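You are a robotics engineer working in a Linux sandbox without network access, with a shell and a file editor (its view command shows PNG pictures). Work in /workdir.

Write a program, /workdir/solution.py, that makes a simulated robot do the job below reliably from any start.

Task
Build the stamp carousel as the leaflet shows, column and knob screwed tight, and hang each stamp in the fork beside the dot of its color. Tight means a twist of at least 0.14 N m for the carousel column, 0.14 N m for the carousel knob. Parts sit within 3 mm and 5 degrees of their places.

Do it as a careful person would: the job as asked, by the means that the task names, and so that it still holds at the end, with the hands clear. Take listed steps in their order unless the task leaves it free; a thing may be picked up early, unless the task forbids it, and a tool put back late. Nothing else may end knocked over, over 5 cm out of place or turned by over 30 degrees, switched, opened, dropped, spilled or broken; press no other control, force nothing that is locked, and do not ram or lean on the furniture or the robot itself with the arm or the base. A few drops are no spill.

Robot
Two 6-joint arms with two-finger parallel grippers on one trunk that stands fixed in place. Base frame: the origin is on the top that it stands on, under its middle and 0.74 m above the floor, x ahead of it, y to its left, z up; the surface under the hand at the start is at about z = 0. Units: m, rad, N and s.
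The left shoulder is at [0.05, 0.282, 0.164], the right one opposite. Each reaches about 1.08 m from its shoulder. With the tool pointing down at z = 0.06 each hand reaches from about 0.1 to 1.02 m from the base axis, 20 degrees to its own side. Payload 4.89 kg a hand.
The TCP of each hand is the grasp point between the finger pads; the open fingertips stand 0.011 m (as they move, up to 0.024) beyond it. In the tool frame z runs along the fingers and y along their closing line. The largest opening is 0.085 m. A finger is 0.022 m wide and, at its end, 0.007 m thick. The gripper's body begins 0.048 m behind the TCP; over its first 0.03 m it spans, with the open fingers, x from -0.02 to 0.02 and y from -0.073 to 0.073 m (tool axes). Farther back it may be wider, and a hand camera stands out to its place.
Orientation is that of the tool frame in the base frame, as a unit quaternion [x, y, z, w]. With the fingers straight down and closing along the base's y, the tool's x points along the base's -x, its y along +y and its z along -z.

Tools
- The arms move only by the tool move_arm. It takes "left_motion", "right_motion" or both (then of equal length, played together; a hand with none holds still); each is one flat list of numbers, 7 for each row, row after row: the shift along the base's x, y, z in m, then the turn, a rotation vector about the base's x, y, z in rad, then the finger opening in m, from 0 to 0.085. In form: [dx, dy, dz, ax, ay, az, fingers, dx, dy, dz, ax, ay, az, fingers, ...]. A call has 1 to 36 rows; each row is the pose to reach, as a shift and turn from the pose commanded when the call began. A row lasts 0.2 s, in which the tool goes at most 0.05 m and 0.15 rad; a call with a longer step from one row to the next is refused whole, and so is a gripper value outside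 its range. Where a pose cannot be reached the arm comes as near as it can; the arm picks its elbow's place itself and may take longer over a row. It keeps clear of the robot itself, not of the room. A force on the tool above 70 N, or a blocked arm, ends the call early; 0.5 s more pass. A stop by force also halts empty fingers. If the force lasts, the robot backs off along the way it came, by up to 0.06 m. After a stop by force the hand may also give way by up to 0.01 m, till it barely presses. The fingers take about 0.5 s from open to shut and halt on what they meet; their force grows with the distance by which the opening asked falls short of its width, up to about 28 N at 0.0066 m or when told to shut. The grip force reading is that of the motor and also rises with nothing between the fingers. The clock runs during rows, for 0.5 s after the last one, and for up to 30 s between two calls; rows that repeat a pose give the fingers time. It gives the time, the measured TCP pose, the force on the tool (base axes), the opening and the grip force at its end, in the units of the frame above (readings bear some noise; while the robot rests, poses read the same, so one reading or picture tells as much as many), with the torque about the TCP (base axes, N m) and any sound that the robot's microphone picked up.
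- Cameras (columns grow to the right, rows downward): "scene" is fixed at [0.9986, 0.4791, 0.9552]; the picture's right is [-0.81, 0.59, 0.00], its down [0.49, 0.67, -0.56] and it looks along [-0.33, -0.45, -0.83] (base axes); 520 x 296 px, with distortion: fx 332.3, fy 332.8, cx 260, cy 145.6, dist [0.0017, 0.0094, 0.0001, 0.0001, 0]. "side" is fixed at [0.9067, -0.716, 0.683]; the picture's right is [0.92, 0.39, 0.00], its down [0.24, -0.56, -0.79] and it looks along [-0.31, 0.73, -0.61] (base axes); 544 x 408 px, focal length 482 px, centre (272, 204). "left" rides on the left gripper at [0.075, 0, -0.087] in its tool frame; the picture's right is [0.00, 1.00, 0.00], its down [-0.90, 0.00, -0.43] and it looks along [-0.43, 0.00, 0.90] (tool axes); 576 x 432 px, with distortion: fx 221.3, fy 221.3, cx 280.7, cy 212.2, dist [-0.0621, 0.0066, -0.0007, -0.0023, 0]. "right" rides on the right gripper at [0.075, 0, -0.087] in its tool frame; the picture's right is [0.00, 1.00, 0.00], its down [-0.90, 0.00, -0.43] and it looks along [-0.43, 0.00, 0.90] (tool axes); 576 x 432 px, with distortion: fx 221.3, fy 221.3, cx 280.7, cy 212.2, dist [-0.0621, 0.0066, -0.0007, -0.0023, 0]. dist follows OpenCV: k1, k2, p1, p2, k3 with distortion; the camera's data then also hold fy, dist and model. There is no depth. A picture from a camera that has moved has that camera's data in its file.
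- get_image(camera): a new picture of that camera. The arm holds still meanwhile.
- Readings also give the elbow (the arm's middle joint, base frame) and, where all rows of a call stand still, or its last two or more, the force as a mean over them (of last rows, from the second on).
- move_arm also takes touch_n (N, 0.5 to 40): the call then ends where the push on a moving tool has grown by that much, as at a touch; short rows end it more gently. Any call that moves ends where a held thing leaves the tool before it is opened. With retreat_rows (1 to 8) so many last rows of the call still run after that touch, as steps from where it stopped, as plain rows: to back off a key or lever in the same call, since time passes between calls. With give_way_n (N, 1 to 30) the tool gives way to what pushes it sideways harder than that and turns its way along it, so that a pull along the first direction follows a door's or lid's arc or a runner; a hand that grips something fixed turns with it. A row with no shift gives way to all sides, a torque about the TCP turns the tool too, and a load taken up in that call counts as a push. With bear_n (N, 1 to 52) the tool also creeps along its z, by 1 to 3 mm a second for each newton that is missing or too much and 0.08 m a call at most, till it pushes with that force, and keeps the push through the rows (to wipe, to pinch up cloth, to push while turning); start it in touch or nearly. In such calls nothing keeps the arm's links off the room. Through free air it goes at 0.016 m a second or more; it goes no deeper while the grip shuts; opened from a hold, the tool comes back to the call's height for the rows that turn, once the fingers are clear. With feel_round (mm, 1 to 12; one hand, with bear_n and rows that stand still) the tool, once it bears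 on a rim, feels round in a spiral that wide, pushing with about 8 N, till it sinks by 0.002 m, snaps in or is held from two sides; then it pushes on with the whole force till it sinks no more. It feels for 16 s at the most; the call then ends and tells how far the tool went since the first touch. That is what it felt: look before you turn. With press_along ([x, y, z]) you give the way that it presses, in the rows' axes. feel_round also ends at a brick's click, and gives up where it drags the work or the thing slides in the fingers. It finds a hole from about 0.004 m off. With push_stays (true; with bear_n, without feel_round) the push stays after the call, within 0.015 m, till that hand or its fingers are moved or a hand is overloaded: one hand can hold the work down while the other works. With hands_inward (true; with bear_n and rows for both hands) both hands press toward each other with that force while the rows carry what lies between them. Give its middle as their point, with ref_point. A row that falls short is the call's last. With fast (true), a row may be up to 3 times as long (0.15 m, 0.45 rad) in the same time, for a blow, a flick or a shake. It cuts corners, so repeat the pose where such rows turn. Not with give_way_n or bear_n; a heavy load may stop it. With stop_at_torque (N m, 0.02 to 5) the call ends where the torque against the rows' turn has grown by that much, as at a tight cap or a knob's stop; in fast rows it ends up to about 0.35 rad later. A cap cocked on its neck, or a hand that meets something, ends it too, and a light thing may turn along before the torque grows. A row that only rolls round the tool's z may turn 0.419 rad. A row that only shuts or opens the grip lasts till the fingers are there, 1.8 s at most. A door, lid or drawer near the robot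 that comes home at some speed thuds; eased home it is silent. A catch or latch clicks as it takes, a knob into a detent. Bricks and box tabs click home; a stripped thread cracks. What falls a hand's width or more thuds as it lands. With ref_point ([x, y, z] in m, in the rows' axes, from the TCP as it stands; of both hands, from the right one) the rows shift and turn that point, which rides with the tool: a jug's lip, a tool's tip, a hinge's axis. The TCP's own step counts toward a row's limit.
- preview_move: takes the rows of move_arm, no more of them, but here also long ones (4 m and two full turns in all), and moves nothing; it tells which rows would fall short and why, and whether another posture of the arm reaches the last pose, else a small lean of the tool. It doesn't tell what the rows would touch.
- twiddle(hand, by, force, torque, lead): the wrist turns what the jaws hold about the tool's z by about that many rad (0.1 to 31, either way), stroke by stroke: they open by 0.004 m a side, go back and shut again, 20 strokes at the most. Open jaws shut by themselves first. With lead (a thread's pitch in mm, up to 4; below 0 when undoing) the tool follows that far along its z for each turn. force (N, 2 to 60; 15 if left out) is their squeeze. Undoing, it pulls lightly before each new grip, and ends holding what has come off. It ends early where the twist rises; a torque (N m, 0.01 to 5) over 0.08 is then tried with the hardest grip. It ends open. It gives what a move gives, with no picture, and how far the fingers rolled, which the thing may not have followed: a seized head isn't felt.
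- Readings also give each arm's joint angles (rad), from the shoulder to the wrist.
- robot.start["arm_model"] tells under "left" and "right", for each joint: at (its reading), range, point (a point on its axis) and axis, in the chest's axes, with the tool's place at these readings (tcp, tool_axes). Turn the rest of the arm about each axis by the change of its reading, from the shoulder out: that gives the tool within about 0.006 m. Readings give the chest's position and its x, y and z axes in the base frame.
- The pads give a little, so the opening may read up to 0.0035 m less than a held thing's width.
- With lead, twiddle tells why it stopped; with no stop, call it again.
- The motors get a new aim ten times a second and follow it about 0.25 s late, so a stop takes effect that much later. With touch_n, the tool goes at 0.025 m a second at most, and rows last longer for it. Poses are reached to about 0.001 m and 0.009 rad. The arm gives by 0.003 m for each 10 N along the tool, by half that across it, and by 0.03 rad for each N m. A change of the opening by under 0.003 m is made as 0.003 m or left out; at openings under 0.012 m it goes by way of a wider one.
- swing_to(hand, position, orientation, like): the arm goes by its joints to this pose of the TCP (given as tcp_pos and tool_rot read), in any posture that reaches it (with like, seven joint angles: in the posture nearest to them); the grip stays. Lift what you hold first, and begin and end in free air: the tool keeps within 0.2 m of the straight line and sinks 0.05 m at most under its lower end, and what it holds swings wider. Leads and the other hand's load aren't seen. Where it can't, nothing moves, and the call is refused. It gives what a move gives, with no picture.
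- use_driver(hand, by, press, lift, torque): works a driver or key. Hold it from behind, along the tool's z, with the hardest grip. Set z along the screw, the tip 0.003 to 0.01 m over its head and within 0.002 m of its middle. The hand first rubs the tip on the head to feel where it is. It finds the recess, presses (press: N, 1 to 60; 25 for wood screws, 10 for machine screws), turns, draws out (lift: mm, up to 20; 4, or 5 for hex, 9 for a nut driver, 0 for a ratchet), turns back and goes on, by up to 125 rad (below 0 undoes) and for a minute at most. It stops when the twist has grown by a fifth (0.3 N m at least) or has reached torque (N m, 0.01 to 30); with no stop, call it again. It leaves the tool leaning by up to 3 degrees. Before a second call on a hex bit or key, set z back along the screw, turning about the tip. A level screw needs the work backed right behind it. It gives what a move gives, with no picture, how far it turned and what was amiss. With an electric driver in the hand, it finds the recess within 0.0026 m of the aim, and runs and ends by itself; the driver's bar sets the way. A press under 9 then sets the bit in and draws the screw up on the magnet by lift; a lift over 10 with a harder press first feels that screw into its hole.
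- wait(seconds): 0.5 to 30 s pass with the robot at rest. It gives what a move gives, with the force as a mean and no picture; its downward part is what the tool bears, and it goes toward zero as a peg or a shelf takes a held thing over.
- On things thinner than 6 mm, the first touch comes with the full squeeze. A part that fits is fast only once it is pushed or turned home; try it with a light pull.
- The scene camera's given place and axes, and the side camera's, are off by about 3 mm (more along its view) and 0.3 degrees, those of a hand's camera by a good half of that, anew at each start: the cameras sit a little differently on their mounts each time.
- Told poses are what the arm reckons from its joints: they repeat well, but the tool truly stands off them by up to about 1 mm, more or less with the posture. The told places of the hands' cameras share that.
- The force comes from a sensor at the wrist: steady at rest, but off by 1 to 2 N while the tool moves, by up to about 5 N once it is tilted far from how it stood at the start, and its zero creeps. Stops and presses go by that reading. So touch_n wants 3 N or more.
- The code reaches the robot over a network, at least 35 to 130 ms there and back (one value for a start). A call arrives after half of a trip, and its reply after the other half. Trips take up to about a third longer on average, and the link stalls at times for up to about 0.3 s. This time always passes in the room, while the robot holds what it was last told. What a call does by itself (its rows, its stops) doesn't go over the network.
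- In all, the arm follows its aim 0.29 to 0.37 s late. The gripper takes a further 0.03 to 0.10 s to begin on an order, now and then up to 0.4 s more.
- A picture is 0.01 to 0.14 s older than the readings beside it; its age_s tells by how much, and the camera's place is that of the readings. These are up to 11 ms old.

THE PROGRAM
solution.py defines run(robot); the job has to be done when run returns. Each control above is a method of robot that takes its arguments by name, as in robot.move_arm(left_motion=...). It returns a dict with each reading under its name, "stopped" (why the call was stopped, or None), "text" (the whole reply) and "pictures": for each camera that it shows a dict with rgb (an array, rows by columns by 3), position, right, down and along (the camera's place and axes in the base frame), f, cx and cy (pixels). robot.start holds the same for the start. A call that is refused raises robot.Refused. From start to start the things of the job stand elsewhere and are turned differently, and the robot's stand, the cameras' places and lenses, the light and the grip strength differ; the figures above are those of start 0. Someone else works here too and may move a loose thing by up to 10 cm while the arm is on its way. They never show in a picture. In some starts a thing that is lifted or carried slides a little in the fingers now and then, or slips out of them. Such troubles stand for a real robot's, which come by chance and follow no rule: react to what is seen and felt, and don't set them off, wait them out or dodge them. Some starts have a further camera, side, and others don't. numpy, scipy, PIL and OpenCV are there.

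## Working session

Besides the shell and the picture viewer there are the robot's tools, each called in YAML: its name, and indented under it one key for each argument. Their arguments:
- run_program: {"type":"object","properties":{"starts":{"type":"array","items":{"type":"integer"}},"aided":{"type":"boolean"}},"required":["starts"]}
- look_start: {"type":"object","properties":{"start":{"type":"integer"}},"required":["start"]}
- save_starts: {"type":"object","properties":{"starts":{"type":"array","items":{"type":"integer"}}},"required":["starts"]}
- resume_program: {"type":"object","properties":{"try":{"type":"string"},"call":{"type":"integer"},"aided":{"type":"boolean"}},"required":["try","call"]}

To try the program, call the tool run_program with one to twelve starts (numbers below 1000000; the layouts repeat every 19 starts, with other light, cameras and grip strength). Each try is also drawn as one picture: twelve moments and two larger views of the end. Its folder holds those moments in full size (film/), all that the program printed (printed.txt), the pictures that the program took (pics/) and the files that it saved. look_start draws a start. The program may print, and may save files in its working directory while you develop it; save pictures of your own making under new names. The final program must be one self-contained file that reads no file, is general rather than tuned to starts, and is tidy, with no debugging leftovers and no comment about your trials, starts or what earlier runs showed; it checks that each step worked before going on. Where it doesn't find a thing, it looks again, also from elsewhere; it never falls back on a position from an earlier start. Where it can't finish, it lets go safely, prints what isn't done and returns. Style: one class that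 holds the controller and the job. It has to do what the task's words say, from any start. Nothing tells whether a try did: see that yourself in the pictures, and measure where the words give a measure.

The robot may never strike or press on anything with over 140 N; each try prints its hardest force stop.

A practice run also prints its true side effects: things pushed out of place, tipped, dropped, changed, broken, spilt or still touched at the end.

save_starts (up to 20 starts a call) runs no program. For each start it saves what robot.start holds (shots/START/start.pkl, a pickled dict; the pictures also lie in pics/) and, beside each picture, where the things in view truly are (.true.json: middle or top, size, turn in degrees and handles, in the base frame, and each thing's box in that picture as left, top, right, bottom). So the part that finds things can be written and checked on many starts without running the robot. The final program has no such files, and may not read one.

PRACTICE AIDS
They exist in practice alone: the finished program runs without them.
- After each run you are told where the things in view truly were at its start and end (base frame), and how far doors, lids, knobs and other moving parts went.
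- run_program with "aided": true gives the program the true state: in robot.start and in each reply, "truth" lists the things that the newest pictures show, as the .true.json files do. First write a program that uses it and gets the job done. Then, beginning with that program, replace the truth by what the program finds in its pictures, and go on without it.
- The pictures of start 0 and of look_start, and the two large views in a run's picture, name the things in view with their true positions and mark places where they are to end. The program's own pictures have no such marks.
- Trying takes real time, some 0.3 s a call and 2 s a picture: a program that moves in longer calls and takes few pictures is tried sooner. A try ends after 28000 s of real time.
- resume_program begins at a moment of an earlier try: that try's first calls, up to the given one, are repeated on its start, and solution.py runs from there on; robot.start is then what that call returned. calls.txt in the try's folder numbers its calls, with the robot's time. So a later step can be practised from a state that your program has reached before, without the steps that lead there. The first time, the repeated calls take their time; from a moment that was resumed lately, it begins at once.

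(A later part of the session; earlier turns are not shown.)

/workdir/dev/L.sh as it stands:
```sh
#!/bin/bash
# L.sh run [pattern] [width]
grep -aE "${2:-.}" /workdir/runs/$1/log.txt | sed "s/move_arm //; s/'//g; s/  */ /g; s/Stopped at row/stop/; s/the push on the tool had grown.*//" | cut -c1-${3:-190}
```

```bash
cd /workdir; for s in 144 145 146 147 148; do echo "== $s"; dev/L.sh 036_start$s 'DROP|LIES|SETBACK|GAVE|take |Error' 100 | awk '/DROP/{printf "\n"} {sub(/^\[[0-9]+ [0-9]+\] */,"",$0); if($1=="take"){printf " T(%s %s%s%s w%s)",substr($3,1,3),$4,$5,"",$(NF-2)} else if($1=="SETBACK"){ if($0!~/slipped/) printf " SB:%s;",substr($0,22,40)} else printf " %s",$0}' | cut -c1-330; echo; done
```

```text
== 144
 T(col [-105.52.] w0.016) T(col [-5.0.] w0.016) T(whe [-134.0.] w0.027) T(red [10.0.] w0.024)
 DROP red r=0.104 z=0.135 LIES red r=0.058 z=0.022 tilt=69 SB:"the red stamp cant be made out"); LIES red r=0.058 z=0.022 tilt=69 SB:the red stamp is nowhere to be seen); LIES red r=0.058 z=0.022 tilt=69 SB:"the red stamp cant be made out"); GAVE UP red T(yel [19.0.] w0.024)
 DROP yellow r=0.147 z=0.208 LIES red r=0.058 z=0.022 tilt=69 LIES yellow r=0.180 z=0.016 tilt=89 T(yel [-170.0.] w0.024) T(yel [-170.45.] w0.024) T(yel [149.-20.] w0.024) T(yel [149.38.] w0.024) T(yel [-49.0.] w0.024) T(whi [-3.0.] w0.024)
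 DROP white r=0.105 z=0.192 LIES white r=0.103 z=0.034 tilt=0 LIES red r=0.058 z=0.022 tilt=69 T(whi [-90.0.] w0.024) T(pur [93.0.] w0.024) T(blu [-23.0.] w0.024)
 DROP blue r=0.095 z=0.135 LIES red r=0.058 z=0.022 tilt=68 T(blu [68.20.] w0.024) T(blu [67.45.] w0.024) T(blu [-149.0.] w0.024) T(gre [19.0.] w0.024)
 DROP green r=0.104 z=0.192 LIES red r=0.058 z=0.022 tilt=68 LIES green r=0.137 z=0.012 tilt=89 T(gre [109.20.] w0.024) T(gre [-71.45.] w0.024) T(gre [16.0.] w0.024) T(ora [13.0.] w0.024) T(bla [19.0.] w0.024)
 DROP black r=0.100 z=0.136 LIES red r=0.058 z=0.022 tilt=68 LIES black r=0.157 z=0.012 tilt=89 T(bla [-80.45.] w0.024) T(bla [-78.0.] w0.024) T(red [85.40.] w0.044) SB:the spot for the red stamp is taken); SB:ntimeError("the left hand doesnt get thr; SB:"the left hand doesnt get through"); SB:ntimeError("the left hand doesnt ge
 DROP knob r=0.000 z=0.172 LIES red r=0.056 z=0.022 tilt=68 T(kno [142.0.] w0.03)

== 145
 T(col [132.38.] w0.016) T(col [-180.0.] w0.016) T(whe [-53.0.] w0.027) T(red [-152.0.] w0.024)
 DROP red r=0.103 z=0.143 LIES red r=0.103 z=0.034 tilt=0 T(red [9.0.] w0.024) T(yel [137.0.] w0.024)
 DROP yellow r=0.106 z=0.170 LIES yellow r=0.138 z=0.012 tilt=89 T(yel [47.0.] w0.024) T(yel [-134.38.] w0.024) T(yel [-134.0.] w0.024) T(whi [-4.0.] w0.024)
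 DROP white r=0.104 z=0.195 LIES white r=0.105 z=0.034 tilt=0 T(whi [196.15.] w0.024) T(whi [-180.0.] w0.024) T(whi [-178.0.] w0.024) T(pur [-96.0.] w0.024)
 DROP purple r=0.097 z=0.135 LIES purple r=0.097 z=0.034 tilt=0 T(pur [-80.30.] w0.024) T(pur [-89.0.] w0.024) T(blu [-17.0.] w0.024)
 DROP blue r=0.068 z=0.124 T(gre [10.0.] w0.024)
 DROP green r=0.072 z=0.211 LIES green r=0.206 z=0.012 tilt=89 T(gre [-76.40.] w0.044) T(gre [14.45.] w0.024) T(gre [181.0.] w0.024) T(ora [12.0.] w0.024)
 DROP orange r=0.105 z=0.165 LIES orange r=0.105 z=0.034 tilt=0 T(ora [-125.0.] w0.024) T(bla [119.0.] w0.024) T(kno [92.0.] w0.03)
 DROP knob r=0.000 z=0.140

== 146
 T(col [-94.45.] w0.016) T(col [-179.0.] w0.016) T(whe [-84.0.] w0.027) T(red [31.0.] w0.024) T(yel [-86.15.] w0.024) T(yel [46.0.] w0.024)
 DROP yellow r=0.097 z=0.133 T(yel [160.30.] w0.024) T(yel [-180.0.] w0.024) T(whi [39.0.] w0.024)
 DROP white r=0.104 z=0.213 LIES white r=0.100 z=0.034 tilt=0 T(whi [70. w0.024) T(whi [-89.0.] w0.024) SB:"the left hand doesnt get through"); T(whi [-89.0.] w0.024) SB:"the left hand doesnt get through"); T(whi [-89.0.] w0.024) SB:"the left hand doesnt get through"); GAVE UP white T(pur [122.-30.] w0.024) SB:the fingers met so
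 DROP purple r=0.105 z=0.167 LIES purple r=0.104 z=0.034 tilt=0 T(pur [-20.0.] w0.024) T(blu [41.0.] w0.024)
 DROP blue r=0.068 z=0.121 T(gre [84.0.] w0.024)
 DROP green r=0.146 z=0.205 LIES green r=0.175 z=0.012 tilt=89 T(gre [86.52.] w0.024) T(gre [-77.0.] w0.024) T(ora [41.0.] w0.024)
 DROP orange r=0.045 z=0.211 LIES orange r=0.027 z=0.113 tilt=103 SB:"the orange stamp cant be made out"); LIES orange r=0.027 z=0.113 tilt=103 SB:"the orange stamp cant be made out"); LIES orange r=0.027 z=0.113 tilt=103 SB:"the orange stamp cant be made out"); GAVE UP orange T(bla [32.0.] w0.024)
 DROP black r=0.105 z=0.173 LIES orange r=0.027 z=0.113 tilt=103 LIES black r=0.105 z=0.034 tilt=0 T(bla [21.0.] w0.024) T(whi [-196.0.] w0.024) SB:"the orange stamp cant be made out"); LIES orange r=0.027 z=0.113 tilt=103 SB:"the orange stamp cant be made out"); LIES orange r=0.027 z=0.113 tilt=103 SB:"the orange stamp cant be 

== 147
 T(col [-126.0.] w0.016) T(col [-126.52.] w0.016) T(col [-42.0.] w0.016) T(whe [-51.0.] w0.027) T(red [-158.0.] w0.024)
 DROP red r=0.104 z=0.172 LIES red r=0.104 z=0.034 tilt=0 T(red [17.15.] w0.024) T(red [-0.0.] w0.024) T(yel [168.0.] w0.024)
 DROP yellow r=0.105 z=0.192 LIES yellow r=0.121 z=0.018 tilt=103 T(yel [10.20.] w0.024) T(yel [9. w0.024) T(yel [90.0.] w0.024) T(whi [-6.0.] w0.024) T(pur [-49.0.] w0.024)
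 DROP purple r=0.104 z=0.194 LIES purple r=0.104 z=0.034 tilt=0 T(pur [-66.0.] w0.024) T(blu [-15.0.] w0.024)
 DROP blue r=0.103 z=0.193 LIES blue r=0.105 z=0.034 tilt=0 T(blu [64.0.] w0.024) T(gre [12.0.] w0.024)
 DROP green r=0.104 z=0.172 LIES green r=0.142 z=0.012 tilt=89 T(gre [-40.-20.] w0.044) T(gre [139.45.] w0.024) T(gre [-36.0.] w0.024) T(ora [10.0.] w0.024)
 DROP orange r=0.095 z=0.134 LIES orange r=0.186 z=0.012 tilt=89 T(ora [151.-20.] w0.024) T(ora [152.45.] w0.024) T(ora [131.0.] w0.024) T(bla [77.0.] w0.024)
 DROP black r=0.092 z=0.134 T(bla [3. w0.024) T(bla [3. w0.024) T(bla [80.0.] w0.024) T(kno [99.0.] w0.03)
 DROP knob r=0.001 z=0.165 LIES knob r=0.056 z=0.105 tilt=162 SB:the knob is nowhere to be seen); LIES knob r=0.056 z=0.105 tilt=162 SB:the knob is nowhere to be seen); LIES knob r=0.056 z=0.105 tilt=162 SB:the knob is nowhere to be seen); GAVE UP knob

== 148
 T(col [-162.0.] w0.016) T(col [-160.45.] w0.016) LIES column r=0.106 z=0.014 tilt=89 T(col [-163.38.] w0.016) T(col [-6.0.] w0.016) T(whe [-61.0.] w0.027) T(whe [-106.0.] w0.027) T(red [58.0.] w0.024)
 DROP red r=0.100 z=0.135 LIES red r=0.099 z=0.034 tilt=0 T(red [40.15.] w0.024) T(red [45.0.] w0.024) T(yel [84.0.] w0.024) T(whi [-6.0.] w0.024)
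 DROP white r=0.104 z=0.177 LIES white r=0.070 z=0.019 tilt=73 T(whi [-123.40.] w0.044) T(whi [-122.38.] w0.024) T(whi [60.0.] w0.024) T(pur [66.0.] w0.024)
 DROP purple r=0.104 z=0.195 LIES purple r=0.150 z=0.012 tilt=89 T(pur [52.38.] w0.024) T(pur [47.0.] w0.024) T(blu [-25.0.] w0.024)
 DROP blue r=0.104 z=0.193 LIES blue r=0.103 z=0.034 tilt=0 T(blu [89.0.] w0.024) T(gre [1.0.] w0.024)
 DROP green r=0.105 z=0.173 LIES green r=0.133 z=0.018 tilt=103 T(gre [85.45.] w0.024) T(gre [179.0.] w0.024) T(ora [10.0.] w0.024)
 DROP orange r=0.067 z=0.134 T(ora [-162.0.] w0.024) T(bla [2.0.] w0.024)
 DROP black r=0.104 z=0.191 LIES black r=0.179 z=0.012 tilt=89 T(bla [-89.45.] w0.024) LIES black r=0.137 z=0.012 tilt=89 T(bla [177.0.] w0.044) T(bla [177.45.] w0.024) SB:the spot for the black stamp is taken); T(bla [177.45.] w0.024) T(bla [167.0.] w0.024) T(kno [89.0.] w0.03)
 DROP knob r=0.000 z=0.158 T(kno [136.0.] w0.03)
```

```bash
cd /workdir; dev/L.sh 036_start144 'DROP red|track red|seek|COLOUR|SETBACK' 130 | head -24; echo; dev/L.sh 036_start144 . 170 | sed -n '/STEP inspect/,/STEP seat/p' | grep -v HANGS | head -40
```

```text
[150 451] track red True 2 0.72 mv0.0 red d=(0.8,1.1,z0.0) yaw0.8 tilt0.0/0
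[162 479] DROP red r=0.104 z=0.135
[164 482] SETBACK RuntimeError(the red stamp slipped out of the fingers)
[176 505] track red False 2 0.31 [0.41 0.35] mv0.0 red d=(-1.3,46.4,13.5) yaw176.0 tilt0.0/69
[176 505] seek red
[184 521] track red False 4 0.28 [0.44 0.37] mv0.0 red d=(-1.3,46.4,13.5) yaw176.0 tilt0.0/69
[189 533] track red False 2 0.30 [0.41 0.32] mv0.0 red d=(-1.3,46.4,13.5) yaw176.0 tilt0.0/69
[194 545] track red True 2 0.31 [0.5 0.42] mv20.8 red d=(-2.0,25.7,14.2) yaw-178.3 tilt5.0/69
[199 556] track red True 2 0.50 [0.39 0.38] mv3.0 red d=(-4.2,23.7,13.9) yaw-175.5 tilt10.8/69
[199 556] COLOUR red False 1.32 0.07
[208 577] track red True 4 0.72 [0.72 0.3 ] mv0.2 red d=(150.7,180.6,17.5) yaw-89.8 tilt0.0/69
[208 577] COLOUR red False 1.39 0.01
[220 596] track red False 6 0.38 [0.43 0.31] mv0.0 red d=(-4.2,23.7,13.9) yaw-175.5 tilt10.8/69
[220 596] seek red
[228 613] track red False 4 0.36 [0.35 0.34] mv0.0 red d=(-4.2,23.7,13.9) yaw-175.5 tilt10.8/69
[233 626] track red True 2 0.48 [0.55 0.42] mv2.2 red d=(-2.0,23.3,13.5) yaw-178.0 tilt0.0/69
[245 646] track red False 6 0.38 [0.43 0.38] mv0.0 red d=(-2.0,23.3,13.5) yaw-178.0 tilt0.0/69
[245 646] seek red
[253 662] track red False 4 0.38 [0.35 0.34] mv0.0 red d=(-2.0,23.3,13.5) yaw-178.0 tilt0.0/69
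[258 674] track red True 2 0.47 [0.44 0.43] mv0.7 red d=(-2.6,23.0,13.5) yaw-178.5 tilt0.0/69
[258 674] SETBACK RuntimeError("the red stamp cant be made out")
[268 696] track red False 2 0.42 [0.36 0.35] mv0.0 red d=(-2.6,23.0,13.5) yaw-178.5 tilt0.0/69
[268 696] seek red
[276 712] track red False 4 0.38 [0.41 0.34] mv0.0 red d=(-2.6,23.0,13.5) yaw-178.5 tilt0.0/69

[948 2284] STEP inspect
[954 2301] track wheel True 2 0.69 mv2.5 wheel d=(0.4,0.7,z0.1) yaw-0.1 tilt0.9/0
[970 2323] track wheel True 8 0.72 mv0.0 wheel d=(0.4,0.7,z0.1) yaw-0.2 tilt0.2/0
[970 2323] track red True 8 0.69 [0.51 0.37] mv3.3 red d=(-0.0,-1.5,0.1) yaw178.9 tilt71.5/68
[970 2323] AMISS red out -9.5 side -4.4 up -66.7 yaw 174.0 tilt 71.5 TRUE out -7.1 side -5.0 z 0.022 yaw -5.0 tilt 68
[970 2323] track yellow True 8 0.82 mv1.7 yellow d=(1.4,0.1,z0.9) yaw-0.5 tilt0.6/0
[970 2323] track white True 8 0.73 mv0.5 white d=(0.6,1.4,z0.8) yaw-0.5 tilt0.5/0
[970 2323] track purple True 8 0.81 mv0.9 purple d=(0.3,0.6,z0.3) yaw0.0 tilt0.2/0
[970 2323] track blue True 8 0.73 mv0.9 blue d=(1.1,0.7,z-0.4) yaw-0.4 tilt0.5/0
[970 2323] track green True 8 0.81 mv1.7 green d=(1.0,0.5,z0.6) yaw-0.4 tilt0.2/0
[970 2323] track orange True 8 0.81 mv2.2 orange d=(0.5,0.8,z0.9) yaw-0.1 tilt0.2/0
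[970 2323] track black True 8 0.72 mv0.6 black d=(0.3,0.7,z-0.8) yaw-0.7 tilt0.2/0
[976 2341] track red True 2 0.75 [0.34 0.33] mv0.7 red d=(0.2,-0.8,0.2) yaw179.4 tilt70.1/68
[976 2341] take left red [85. 40.] w 0.044 room 0.0043
[985 2366] l {touch_n: 5} z=0.0366 F [-1.9 2. -0.6] Mz 0.24 w 0.044 | row 9: the force on the tool changed by as much as was asked left 
[986 2370] took True [0.66] 0.044
[986 2370] put_down
[987 2373] SLID red [26.5 0.2 28.5] -> [13.6 0.1 41.2] tilt 108 open 0.044
[990 2379] grip [0.38 0.54] [ 6.8 -1. -9.4] [-0. -9.8 0.4] red d=(0.2,-2.7,23.9) yaw179.9 tilt79.9/108
[990 2379] SETBACK RuntimeError(the spot for the red stamp is taken)
[990 2379] recover
[991 2382] put_down
[991 2382] SETBACK in recover RuntimeError("the left hand doesnt get through")
[991 2382] SETBACK RuntimeError("the left hand doesnt get through")
[991 2382] recover
[992 2386] put_down
[992 2386] SETBACK in recover RuntimeError("the left hand doesnt get through")
[992 2386] SETBACK RuntimeError("the left hand doesnt get through")
[992 2386] recover
[993 2391] put_down
[993 2391] SETBACK in recover RuntimeError("the left hand doesnt get through")
[993 2391] SETBACK RuntimeError("the left hand doesnt get through")
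[993 2391] GAVE UP
[993 2391] STEP seat knob
```

```bash
cd /workdir; dev/L.sh 036_start146 . 170 | sed -n '/DROP white/,/GAVE UP white/p' | head -32;  dev/L.sh 036_start146 . 170 | sed -n '/STEP hang purple/,/SETBACK/p' | head -12
```

```text
[313 804] DROP white r=0.104 z=0.213
[314 806] SLID white [ 1.9 0.8 34.9] -> [ 2.4 -0.2 179.4] tilt 0 open 0.0277
[314 806] l {} z=0.2134 F [ 0.5 -0.5 -1.5] Mz -0.02 w 0.0277 | left 
[315 807] SETBACK RuntimeError(the white stamp slipped out of the fingers)
[315 807] recover
[323 828] track wheel True 2 0.71 mv2.9 wheel d=(0.5,-0.7,z3.0) yaw-0.4 tilt1.9/2
[323 828] LIES white r=0.100 z=0.034 tilt=0
[323 828] STEP hang white
[328 838] track white True 2 0.67 [0.67 0.27] mv0.7 white d=(0.6,-1.5,z0.0) yaw1.1 tilt0.0/0
[334 858] track white True 2 0.65 mv1.8 white d=(1.6,-0.0,z0.0) yaw0.2 tilt0.0/0
[334 858] take left white [ 70. -15.] w 0.024 room 0.0066
[343 880] took True [0.68] 0.0239
[343 880] put_down
[348 888] grip [0.61 0.7 ] [ 0.7 -0.6 -0.2] [-0. -0.2 0. ] white d=(1.3,-0.3,z-0.2) yaw0.1 tilt0.2/0
[350 894] l {touch_n: 4} z=0.0748 F [-0.2 -0.2 -0.9] Mz -0.01 w 0.0239 | row 16: the force on the tool changed by as much as was asked left 
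[358 909] track white True 2 0.70 mv0.9 white d=(2.0,0.0,z0.0) yaw0.7 tilt0.0/0
[358 909] take left white [-89. 0.] w 0.024 room 0.04
[364 921] took True [0.67] 0.0239
[366 925] SETBACK RuntimeError("the left hand doesnt get through")
[366 925] recover
[367 928] put_down
[369 930] grip [0.58 0.64] [0.5 0.5 0. ] [ 0.2 -0.1 0. ] white d=(2.0,0.3,z-0.2) yaw0.7 tilt0.2/1
[371 937] l {touch_n: 4} z=0.0736 F [ 0.2 -1.2 -1. ] Mz 0.01 w 0.0239 | row 16: the force on the tool changed by as much as was asked left 
[381 961] track wheel True 2 0.68 mv1.1 wheel d=(0.4,-0.6,z3.0) yaw-0.3 tilt1.7/2
[381 961] STEP hang white
[387 979] track white True 2 0.71 mv0.8 white d=(1.9,0.6,z0.0) yaw0.7 tilt0.0/0
[387 979] take left white [-89. 0.] w 0.024 room 0.04
[394 996] took True [0.69] 0.0239
[395 999] SETBACK RuntimeError("the left hand doesnt get through")
[395 999] recover
[396 1002] put_down
[398 1004] grip [0.57 0.65] [-0.4 -0.1 -0. ] [-0. -0.2 -0. ] white d=(1.2,-0.8,z-0.2) yaw0.7 tilt0.1/1
[424 1073] STEP hang purple
[431 1092] track purple True 2 0.79 mv0.9 purple d=(2.0,-0.2,z-0.0) yaw-0.3 tilt0.0/0
[431 1092] take left purple [122. -30.] w 0.024 room 0.0152
[435 1101] l {touch_n: 5} z=0.0967 F [ 0.8 -0.9 -1.5] Mz 0.02 w 0.0239 | row 7: the force on the tool changed by as much as was asked left 
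[435 1101] SETBACK RuntimeError(the fingers met something on their way to the purple stamp)
[452 1140] STEP hang purple
[458 1158] track purple True 2 0.80 mv2.6 purple d=(2.8,0.3,z1.3) yaw0.3 tilt3.7/4
[458 1158] take left purple [-88. 30.] w 0.024 room 0.0178
[465 1172] took True [0.71] 0.0239
[465 1172] put_down
[469 1179] grip [0.75 0.89] [0.7 1.6 0.5] [-0. -0. -0.] purple d=(1.9,1.1,z-0.2) yaw1.0 tilt0.1/1
[471 1185] l {touch_n: 4} z=0.0755 F [ 0.4 -0.4 -0.1] Mz 0.0 w 0.0239 | row 14: the force on the tool changed by as much as was asked left 
```

```bash
cd /workdir; cat build.sh; wc -l src/*; ls runs | tail -20
```

```text
#!/bin/bash
# build.sh [dev files...] : without arguments builds the final program
cd /workdir
if [ $# -eq 0 ]; then cat src/[0-9]*.py > solution.py; else cat src/[0-8]*.py "$@" > solution.py; fi
python -m py_compile solution.py && wc -l solution.py
   67 src/00_head.py
   20 src/05_class.py
  180 src/10_shapes.py
  224 src/20_vision.py
  160 src/25_recognition.py
  249 src/30_motion.py
  159 src/35_looking.py
  228 src/40_handling.py
   72 src/45_leaflet.py
  269 src/50_job.py
    4 src/90_tail.py
 1632 total
032_start131
032_start132
033_start118
034_start124
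035_start133
035_start134
035_start135
035_start136
035_start137
035_start138
035_start139
035_start140
035_start141
035_start142
036_start143
036_start144
036_start145
036_start146
036_start147
036_start148
```

```bash
cd /workdir; cat src/00_head* src/05_class* src/30_motion*
```

```text
"""Builds the stamp carousel and hangs each stamp in the fork beside the dot of its colour.

Poses are 4 x 4 matrices in the base frame. A stance is a pose of the tool written as
(x, y, z, yaw, tilt, roll): at yaw 0 the hand's camera looks ahead, and a positive tilt leans
the hand forward, so that its camera comes on top. A step that goes wrong raises RuntimeError
and is tried again from a fresh look.
"""
import itertools
from types import SimpleNamespace

import cv2
import numpy as np
from scipy.optimize import linear_sum_assignment
from scipy.sparse.csgraph import dijkstra
from scipy.spatial.transform import Rotation

MM = 0.001
DEG = np.pi / 180
UP = np.array([0.0, 0.0, 1.0])
HANDS = ("left", "right")
TRAYS = ("first tray", "second tray")

# The leaflet: the dots round the wheel (counter-clockwise from above) and the order of hanging.
COLOURS = {"yellow": (210, 185, 55), "green": (70, 160, 100), "white": (230, 230, 230), "orange": (230, 130, 60),
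           "purple": (95, 60, 160), "black": (35, 35, 40), "red": (205, 55, 55), "blue": (50, 105, 210)}
FORKS = tuple(COLOURS)
HANGING_ORDER = ("red", "yellow", "white", "purple", "blue", "green", "orange", "black")

# The round portions of the parts, as (radius, height) in mm from the bottom up.
PROFILES = {
    "foot": [(65.7, 0), (65.7, 8.5), (48, 14), (16, 20), (3.3, 20), (3.3, 31)],
    "column": [(14, 0), (14, 14), (7.7, 14), (7.7, 70.5), (3.9, 70.5), (3.9, 87.5), (3.5, 87.5), (3.5, 96.5)],
    "wheel": [(13.6, 5.7), (13.6, 16)],
    "knob": [(14.8, 0), (14.8, 12.8), (11.5, 17.5), (6, 20)],
    "stamp": [(4.2, 18), (4.2, 35.5), (11.5, 47.5), (12, 55), (11.3, 61.5), (9.5, 66), (4, 68)],
}
# Where the fingers take a part: its width there, and the fingertips' height on it as it stands and as it lies.
GRIPS = {"column": (0.016, 0.036, (0.036, 0.031, 0.046, 0.056, 0.062)), "wheel": (0.027, 0.006, ()),
         "knob": (0.030, 0.002, (0.011,)), "stamp": (0.024, 0.045, (0.045,))}
# Where they may also take a stamp that lies: its block's width, points of the block, and the hand's turn from the stamp's axis.
BLOCK_GRIPS = ((0.024, [(0, 0, 0.009)], 0), (0.044, [(0, 0, 0.009)], 0), (0.018, [(-0.014, 0, 0.009), (0.014, 0, 0.009)], 90 * DEG))
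HUB_FLATS = (np.arange(8) + 0.5) * 45 * DEG
# The heights of a part's underside as it meets its pin, when it has slipped on, and when it is home.
SEATS = {"column": (0.031, 0.025, 0.020), "wheel": (0.1165, 0.090, 0.090), "knob": (0.1165, 0.114, 0.107)}
THREAD_PITCH = {"column": 1.25, "knob": 1.05}
# Where the fingers take a part to tighten it: its width there, the fingertips' height and the hand's lean.
TIGHTENING_GRIPS = {"column": (0.028, 0.0025, -32 * DEG), "knob": (0.030, 0.003, 0)}
WHEEL_RADIUS = 0.086
HANGING_RADIUS = 0.0662
OVER_THE_LIPS = 0.012
TRAY_FLOOR = 0.004
LEAFLET_TOP = ((0, 0.056, 0.265), (-30 * DEG, 0, 0))

WIDE_OPEN = 0.085
SPARE_OPENING = 0.014
SHOULDER = (0.06, 0.42, 0.163)
CAMERA = (0.075, 0, -0.087)
OPPONENTS = np.float32([[1 / 3, 1.2, 0.5], [1 / 3, -1.2, 0.5], [1 / 3, 0, -1]])
WOOD_HUE = (0.4, 1)
FAINT_EDGE = 0.05
# How far a guess at a pose may be off, along x, y and z and about them, for a thing that
# stands level, that rocks on its seat, that may lie anyhow, or that has slid in the fingers.
LEVEL = (0.01, 0.01, 1e-5, 1e-5, 1e-5, 0.2)
ROCKING = (0.01, 0.01, 1e-5, 0.005, 0.005, 0.2)
LOOSE = (0.01, 0.01, 0.002, 0.06, 0.06, 0.2)
SLID = (0.004, 0.002, 0.004, 0.005, 0.1, 0.1)
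GOOD_FIT = {"foot": 0.4, "column": 0.37, "wheel": 0.4, "knob": 0.53, "stamp": 0.44, "tray": 0.4, "leaflet": 0.25}


class CarouselJob:
    """Finds the parts with the hands' cameras, builds the carousel and hangs the stamps."""

    def __init__(self, robot):
        self.robot = robot
        self.state = robot.start
        self.shapes = {kind: self.make_shape(kind) for kind in (*PROFILES, "tray", "leaflet", "stand")}
        self.things = {}
        self.mounted = []
        self.lost = set()
        self.tints = {}
        self.held = self.holder = self.grip = self.taken_from = None
        self.leaflet_home, self.leaflet_berth, self.leaflet_shifts = None, 0.002, 0
        self.mount_error = {}
        self.fingers = {hand: WIDE_OPEN for hand in HANDS}
        self.parked = set()
        self.snags = {hand: [] for hand in HANDS}
        self.misses = []

    # ------------------------------------------------------------------ the arms and the room round them

    @staticmethod
    def fingertip(opening):
        """How far the fingertips stand beyond the TCP."""
        return np.sqrt(0.0575 ** 2 - (opening / 2 - 0.0055) ** 2) - 0.033

    @staticmethod
    def tool_poses(stances):
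        stances = np.asarray(stances, float)
        flat = stances.reshape(-1, 6)
        poses = np.tile(np.eye(4), (len(flat), 1, 1))
        poses[:, :3, :3] = Rotation.from_euler("ZYX", flat[:, 3:]).as_matrix() * (-1, 1, -1)
        poses[:, :3, 3] = flat[:, :3]
        return poses.reshape(stances.shape[:-1] + (4, 4))

    def stances(self, hand, tools):
        """Tool poses as stances, with the yaw wound as the wrist's roll has to take it."""
        flat = np.reshape(tools, (-1, 4, 4))
        angles = Rotation.from_matrix(flat[:, :3, :3] * (-1, 1, -1)).as_euler("ZYX")
        wound = self.arm(hand, flat).wound
        angles[:, 0] = wound + self.wrap(angles[:, 0] - wound)
        return np.c_[flat[:, :3, 3], angles].reshape(np.shape(tools)[:-2] + (6,))

    def raised(self, poses, height):
        return self.pose(height * UP) @ poses

    def tool(self, hand):
        return self.pose(self.state[hand + "_tcp_pos"], Rotation.from_quat(self.state[hand + "_tool_rot"]).as_rotvec())

    def opening(self, hand):
        return float(np.clip(self.state[hand + "_opening"], 0, WIDE_OPEN))

    @staticmethod
    def shoulder(hand):
        return np.array(SHOULDER) * (1, 1 if hand == "left" else -1, 1)

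    def arm(self, hand, tools):
        """Inverse kinematics, elbow up: spheres along the links, and whether each pose is in reach."""
        side = 1 if hand == "right" else -1
        shoulder = self.shoulder(hand)
        along = tools[:, :3, 2]
        wrist = tools[:, :3, 3] - 0.242 * along
        span = np.linalg.norm((wrist - shoulder)[:, :2], axis=1)
        swing = self.bearing(wrist - shoulder) - side * np.arcsin(0.134 / np.maximum(span, 0.134))
        ahead = self.heading(swing)
        inward = side * np.cross(UP, ahead)
        pitch_axis = side * self.unit(np.cross(along, inward))
        middle_wrist = wrist - 0.1 * pitch_axis
        first_wrist = middle_wrist - 0.127 * inward
        forward, height = ((first_wrist - shoulder) * ahead).sum(1), first_wrist[:, 2] - shoulder[2]
        stretch = np.hypot(forward, height)
        lift = np.arctan2(height, forward) + np.arccos(np.clip((0.425 ** 2 - 0.392 ** 2 + stretch ** 2) / (0.85 * stretch), -1, 1))
        elbow = shoulder + 0.425 * (np.cos(lift)[:, None] * ahead + np.sin(lift)[:, None] * UP)
        roll = np.arctan2(-(tools[:, :3, 1] * pitch_axis).sum(1), -(tools[:, :3, 0] * pitch_axis).sum(1))
        root, top, upper = shoulder + 0.138 * inward, elbow + 0.138 * inward, (elbow - shoulder) / 0.425
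        rims = [end + 0.05 * inward + 0.04 * (np.cos(angle) * ahead + np.sin(angle) * UP) for end in (root, top) for angle in np.arange(8) * 45 * DEG]
        links = (*((point, point, 0.03, 1) for point in rims), (shoulder + 0.038 * inward, shoulder + 0.158 * inward, 0.06, 4),
                 (root, top, 0.046, 20), (root + 0.04 * upper, root + 0.075 * upper, 0.062, 2), (top - 0.075 * upper, top - 0.04 * upper, 0.064, 2),
                 (top, top - 0.046 * inward, 0.075, 3), (top, elbow, 0.06, 3), (elbow, first_wrist, 0.047, 10),
                 (first_wrist - 0.03 * inward, middle_wrist, 0.05, 4), (middle_wrist - 0.04 * pitch_axis, wrist, 0.05, 4),
                 (wrist - 0.04 * along, wrist + 0.08 * along, 0.05, 4))
        return SimpleNamespace(
            centres=np.concatenate([np.linspace(a, b, count, axis=1) for a, b, _, count in links], 1),
            radii=np.concatenate([np.full(count, radius) for _, _, radius, count in links]), wound=swing + roll,
            in_reach=(span > 0.17) & (stretch > 0.15) & (stretch < 0.79) & (lift < 170 * DEG) & (abs(roll) < 2.97))

    def hand_spheres(self, opening):
        """Rows of (x, y, z, radius) in the tool frame: the finger pads, their links, the palm and the camera."""
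        inner, tip = opening / 2, self.fingertip(opening)
        pads = [(sx * x, sy * (inner + y), tip - back, radius) for sx in (-1, 1) for sy in (-1, 1)
                for x, y, back, radius in ((0.007, 0.004, 0.004, 0.005), (0.005, 0.005, 0.016, 0.008), (0.005, 0.007, 0.03, 0.009))]
        links = [(0, sy * y, z, radius) for sy in (-1, 1)
                 for y, z, radius in ((inner + 0.01, tip - 0.045, 0.017), (inner + 0.022, tip - 0.054, 0.018), (0.045, -0.072, 0.026))]
        body = [(0, 0, -0.08, 0.036), (0, 0, -0.115, 0.046), (0.075, 0, -0.098, 0.034), (0.045, 0, -0.125, 0.03), (-0.042, 0, -0.093, 0.028)]
        return np.array(pads + links + body)

    def spheres(self, hand, tools, opening):
        """Spheres that cover an arm and its hand at each of these poses, from the shoulder out."""
        arm, hand_rows = self.arm(hand, tools), self.hand_spheres(opening)[::-1]
        centres = np.einsum("nij,kj->nki", tools[:, :3, :3], hand_rows[:, :3]) + tools[:, None, :3, 3]
        return np.concatenate([arm.centres, centres], 1), np.r_[arm.radii, hand_rows[:, 3]], arm.in_reach

    @staticmethod
    def apart(centres, radii, other_centres, other_radii):
        """The least gap between two sets of spheres, pose by pose."""
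        squares = (centres ** 2).sum(-1)[:, :, None] + (other_centres ** 2).sum(-1)[:, None] - 2 * centres @ other_centres.swapaxes(1, 2)
        return (np.sqrt(np.maximum(squares, 0)) - radii[:, None] - other_radii).min((1, 2))

    def between_arms(self, hand, tools, others):
        """The gap between an arm, at each of these tool poses, and the other arm at all of those."""
        centres, radii, _ = self.spheres(HANDS[hand == "left"], others, WIDE_OPEN)
        return self.apart(*self.spheres(hand, tools, WIDE_OPEN)[:2], centres.reshape(1, -1, 3), np.tile(radii, len(others)))

    def clearance(self, hand, tools, opening, ignore=()):
        """The gap, up to 0.04 m, that an arm and its load leave at each pose, also to where it was held up before; -1 out of reach."""
        flat = np.reshape(tools, (-1, 4, 4))
        centres, radii, in_reach = self.spheres(hand, flat, opening)
        upper_arm, forearm, wrist_and_hand, all_but_pads = slice(44), slice(47, None), slice(64, None), slice(-12)
        stand = self.distances("stand", np.eye(4), centres[:, forearm].reshape(-1, 3)).reshape(len(flat), -1) - radii[forearm]
        beside = np.linalg.norm((centres - self.shoulder(HANDS[hand == "left"]))[..., :2], axis=-1) - radii - 0.19
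        gaps = np.min([
            np.minimum((centres[..., 2] - radii)[:, all_but_pads].min(1) - TRAY_FLOOR, 0.04), stand.min(1), beside.min(1),
            self.apart(centres[:, upper_arm], radii[upper_arm], centres[:, wrist_and_hand], radii[wrist_and_hand]) - 0.025], 0)
        for snag in self.snags[hand]:
            gaps = np.minimum(gaps, self.astray(flat, snag) - 0.03)
        if hand == self.holder:
            load = self.apply(self.grip, self.shapes[self.things[self.held].kind].hull)
            centres = np.concatenate([centres, np.einsum("nij,kj->nki", flat[:, :3, :3], load) + flat[:, None, :3, 3]], 1)
            radii = np.r_[radii, np.full(len(load), 0.002)]
        for name, thing in self.things.items():
            if name == self.held or name in ignore:
                continue
            shape = self.shapes[thing.kind]
            local = (centres - thing.pose[:3, 3]) @ thing.pose[:3, :3] - shape.middle
            which, sphere = np.nonzero((abs(local) - shape.extent).max(-1) < radii + 0.04)
            if len(which):
                berth = radii[sphere] + self.leaflet_berth * (thing.kind == "leaflet") * (sphere < wrist_and_hand.start)
                np.minimum.at(gaps, which, self.distances(thing.kind, thing.pose, centres[which, sphere]) - berth)
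        return np.where(in_reach, gaps, -1).reshape(np.shape(tools)[:-2])

    # ------------------------------------------------------------------ moving

    @staticmethod
    def steps(start, goal, step, turn):
        """Evenly spaced stances after a start, up to a goal."""
        count = max(np.linalg.norm((goal - start)[:3]) / step, abs(goal - start)[3:].sum() / turn, 1)
        return np.linspace(start, goal, int(np.ceil(count)) + 1)[1:]

    def command(self, hand, shifts, **options):
        """Moves a hand by these rows of shifts and turns. Tells whether it went on to the end."""
        rows = np.c_[shifts, np.full(len(shifts), self.fingers[hand])]
        self.state = self.robot.move_arm(**{hand + "_motion": rows.ravel().tolist()}, **options)
        if "arm leant on" in self.state["text"] or "arm on something" in self.state["text"]:
            self.leaflet_berth = min(self.leaflet_berth + 0.005, 0.017)
            self.lost |= {"leaflet"} & set(self.things)
        if hand == self.holder:
            name, part = self.held, self.things[self.held]
            part.pose = self.tool(hand) @ self.grip
            if self.opening(hand) < GRIPS[part.kind][0] / 3:
                self.held = self.holder = None
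                if name not in self.mounted:
                    self.lost.add(name)
                    part.pose = self.pose(self.middle(name) * (1, 1, 0))
                raise RuntimeError(f"the {self.title(name)} slipped out of the fingers")
        return not self.state["stopped"]

    def glide(self, hand, goal, step=0.04, **options):
        """Moves the tool straight to a pose. Tells whether it got there."""
        tools = self.tool_poses(self.steps(*self.stances(hand, [self.tool(hand), goal]), step, 0.13))
        while len(tools):
            start = self.tool(hand)
            turns = Rotation.from_matrix(tools[:, :3, :3] @ start[:3, :3].T).as_rotvec()
            count = min(34, np.argmax(np.r_[np.linalg.norm(turns, axis=1) > 2.8, True]))
            rows = np.c_[tools[:count, :3, 3] - start[:3, 3], turns[:count]]
            aim, tools = tools[count - 1], tools[count:]
            went_on = self.command(hand, rows if len(tools) else np.vstack([rows, rows[-1], rows[-1]]), **options)
            distance, angle = self.mismatch(self.tool(hand), aim)
            if not went_on or distance > 0.004 or angle > 2.5 * DEG:
                return False
        return True

    def creep(self, hand, goal, step=0.004, touch=5):
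        """Like glide, but slow, and stops at a touch."""
        return self.glide(hand, goal, step, touch_n=touch)

    def leg_cost(self, hand, start, end, opening, least, alone):
        """What a straight leg costs on top of its length: for passing close by things, and for going across low down."""
        tools = self.tool_poses(self.steps(start, end, 0.012, 0.1))
        gaps = self.clearance(hand, tools, opening)
        if not alone:
            gaps = np.minimum(gaps, self.between_arms(hand, tools, self.tool(HANDS[hand == "left"])[None]) - 0.015)
        lowest = tools[:, 2, 3] - (0.07 if hand == self.holder else 0.02)
        skimming = np.linalg.norm((end - start)[:2]) * np.maximum(0.13 - lowest, 0).mean()
        return np.maximum(0.02 - gaps, 0).sum() + 100 * skimming if gaps.min() > least else np.inf

    def route(self, hand, goal, opening, alone=False):
        """The corners of a short and roomy way to a pose, or None; if `alone`, as if the other arm were away."""
        start, end = self.stances(hand, [self.tool(hand), goal])
        least = np.clip(self.clearance(hand, np.array([self.tool(hand), goal]), opening).min() - 0.003, -0.03, 0.004)
        corners = [stance + np.r_[rise * UP, 0, 0, 0] for rise in (0, 0.04, 0.08, 0.13, 0.2) for stance in (start, end)]
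        shoulder = self.shoulder(hand)[:2]
        for share, inward, height in itertools.product((0, 0.5, 1), (0, 0.25, 0.45, -0.2), (0.24, 0.4)):
            between = start + share * (end - start)
            corners.append(np.r_[between[:2] + inward * (shoulder - between[:2]), height, np.clip(between[3], -2, 2), 0, 0])
        corners = np.array(corners)
        spans = abs(corners[:, None] - corners)
        costs = np.linalg.norm(spans[..., :3], axis=-1) + 0.1 * spans[..., 3:].sum(-1) + 0.05
        blocked = 2 + np.flatnonzero(self.clearance(hand, self.tool_poses(corners[2:]), opening) <= least)
        costs[blocked], checked = np.inf, set()
        while True:
            _, before = dijkstra(costs, indices=0, return_predecessors=True)
            way = [1]
            while way[0] > 0:
                way.insert(0, before[way[0]])
            if way[0] < 0:
                return None
            fresh = set(zip(way, way[1:])) - checked
            if not fresh:
                return self.tool_poses(corners[way[1:]])
            for a, b in fresh:
                costs[a, b] += self.leg_cost(hand, corners[a], corners[b], opening, least, alone)
            checked |= fresh

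    def follow(self, hand, goal, opening):
        """Takes a hand through free air to a pose, and tells whether it got there. Empty fingers then take the opening."""
        opening = self.opening(hand) if hand == self.holder else opening
        corners = self.route(hand, goal, max(self.opening(hand), opening))
        if corners is None:
            return False
        for corner in corners:
            if not self.glide(hand, corner, 0.03 if hand == self.holder else 0.04):
                self.snags[hand].append(self.tool(hand))
                return False
        if hand != self.holder and abs(self.opening(hand) - opening) > 0.003:
            self.set_fingers(hand, opening)
        return True

    def park(self, hand, others):
        """Takes a hand to where it is out of the way of the other one, which is to pass these tool poses."""
        side = 1 if hand == "left" else -1
        tools = self.tool_poses([(*(self.shoulder(hand) * (1, 1, 0) + reach * self.heading(side * angle * DEG) + height * UP), 0, 0, 0)
                                 for angle in range(-45, 31, 5) for reach in (0.3, 0.4, 0.5, 0.6, 0.7) for height in (0.36, 0.55)])
        distance = np.minimum(self.between_arms(hand, tools, others), 0.2)
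        merit = distance + 0.05 * side * tools[:, 1, 3] - 0.2 * tools[:, 2, 3] + 30 * np.minimum(self.clearance(hand, tools, WIDE_OPEN), 0.012)
        if any(self.follow(hand, tool, WIDE_OPEN) for tool in tools[np.argsort(-merit)[:8]]):
            self.parked.add(hand)

    def make_way(self, hand, goal):
        """Has the other hand parked, well clear of this one's way to a pose and on down."""
        other = HANDS[hand == "left"]
        corners = self.route(hand, goal, self.opening(hand), alone=True)
        if corners is None:
            return
        corners = self.stances(hand, [self.tool(hand), *corners, self.raised(goal, -0.1)])
        way = self.tool_poses(np.vstack([corners[0], *(self.steps(a, b, 0.1, 1) for a, b in zip(corners, corners[1:]))]))
        if other not in self.parked or self.between_arms(other, self.tool(other)[None], way)[0] < 0.04:
            self.park(other, way)
        self.parked.discard(hand)

    def travel(self, hand, goal, opening=WIDE_OPEN):
        self.make_way(hand, goal)
        if not self.follow(hand, goal, opening):
            raise RuntimeError(f"the {hand} hand doesn't get through")

    def set_fingers(self, hand, opening):
        self.fingers[hand] = opening
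        self.command(hand, np.zeros((3, 6)))
```

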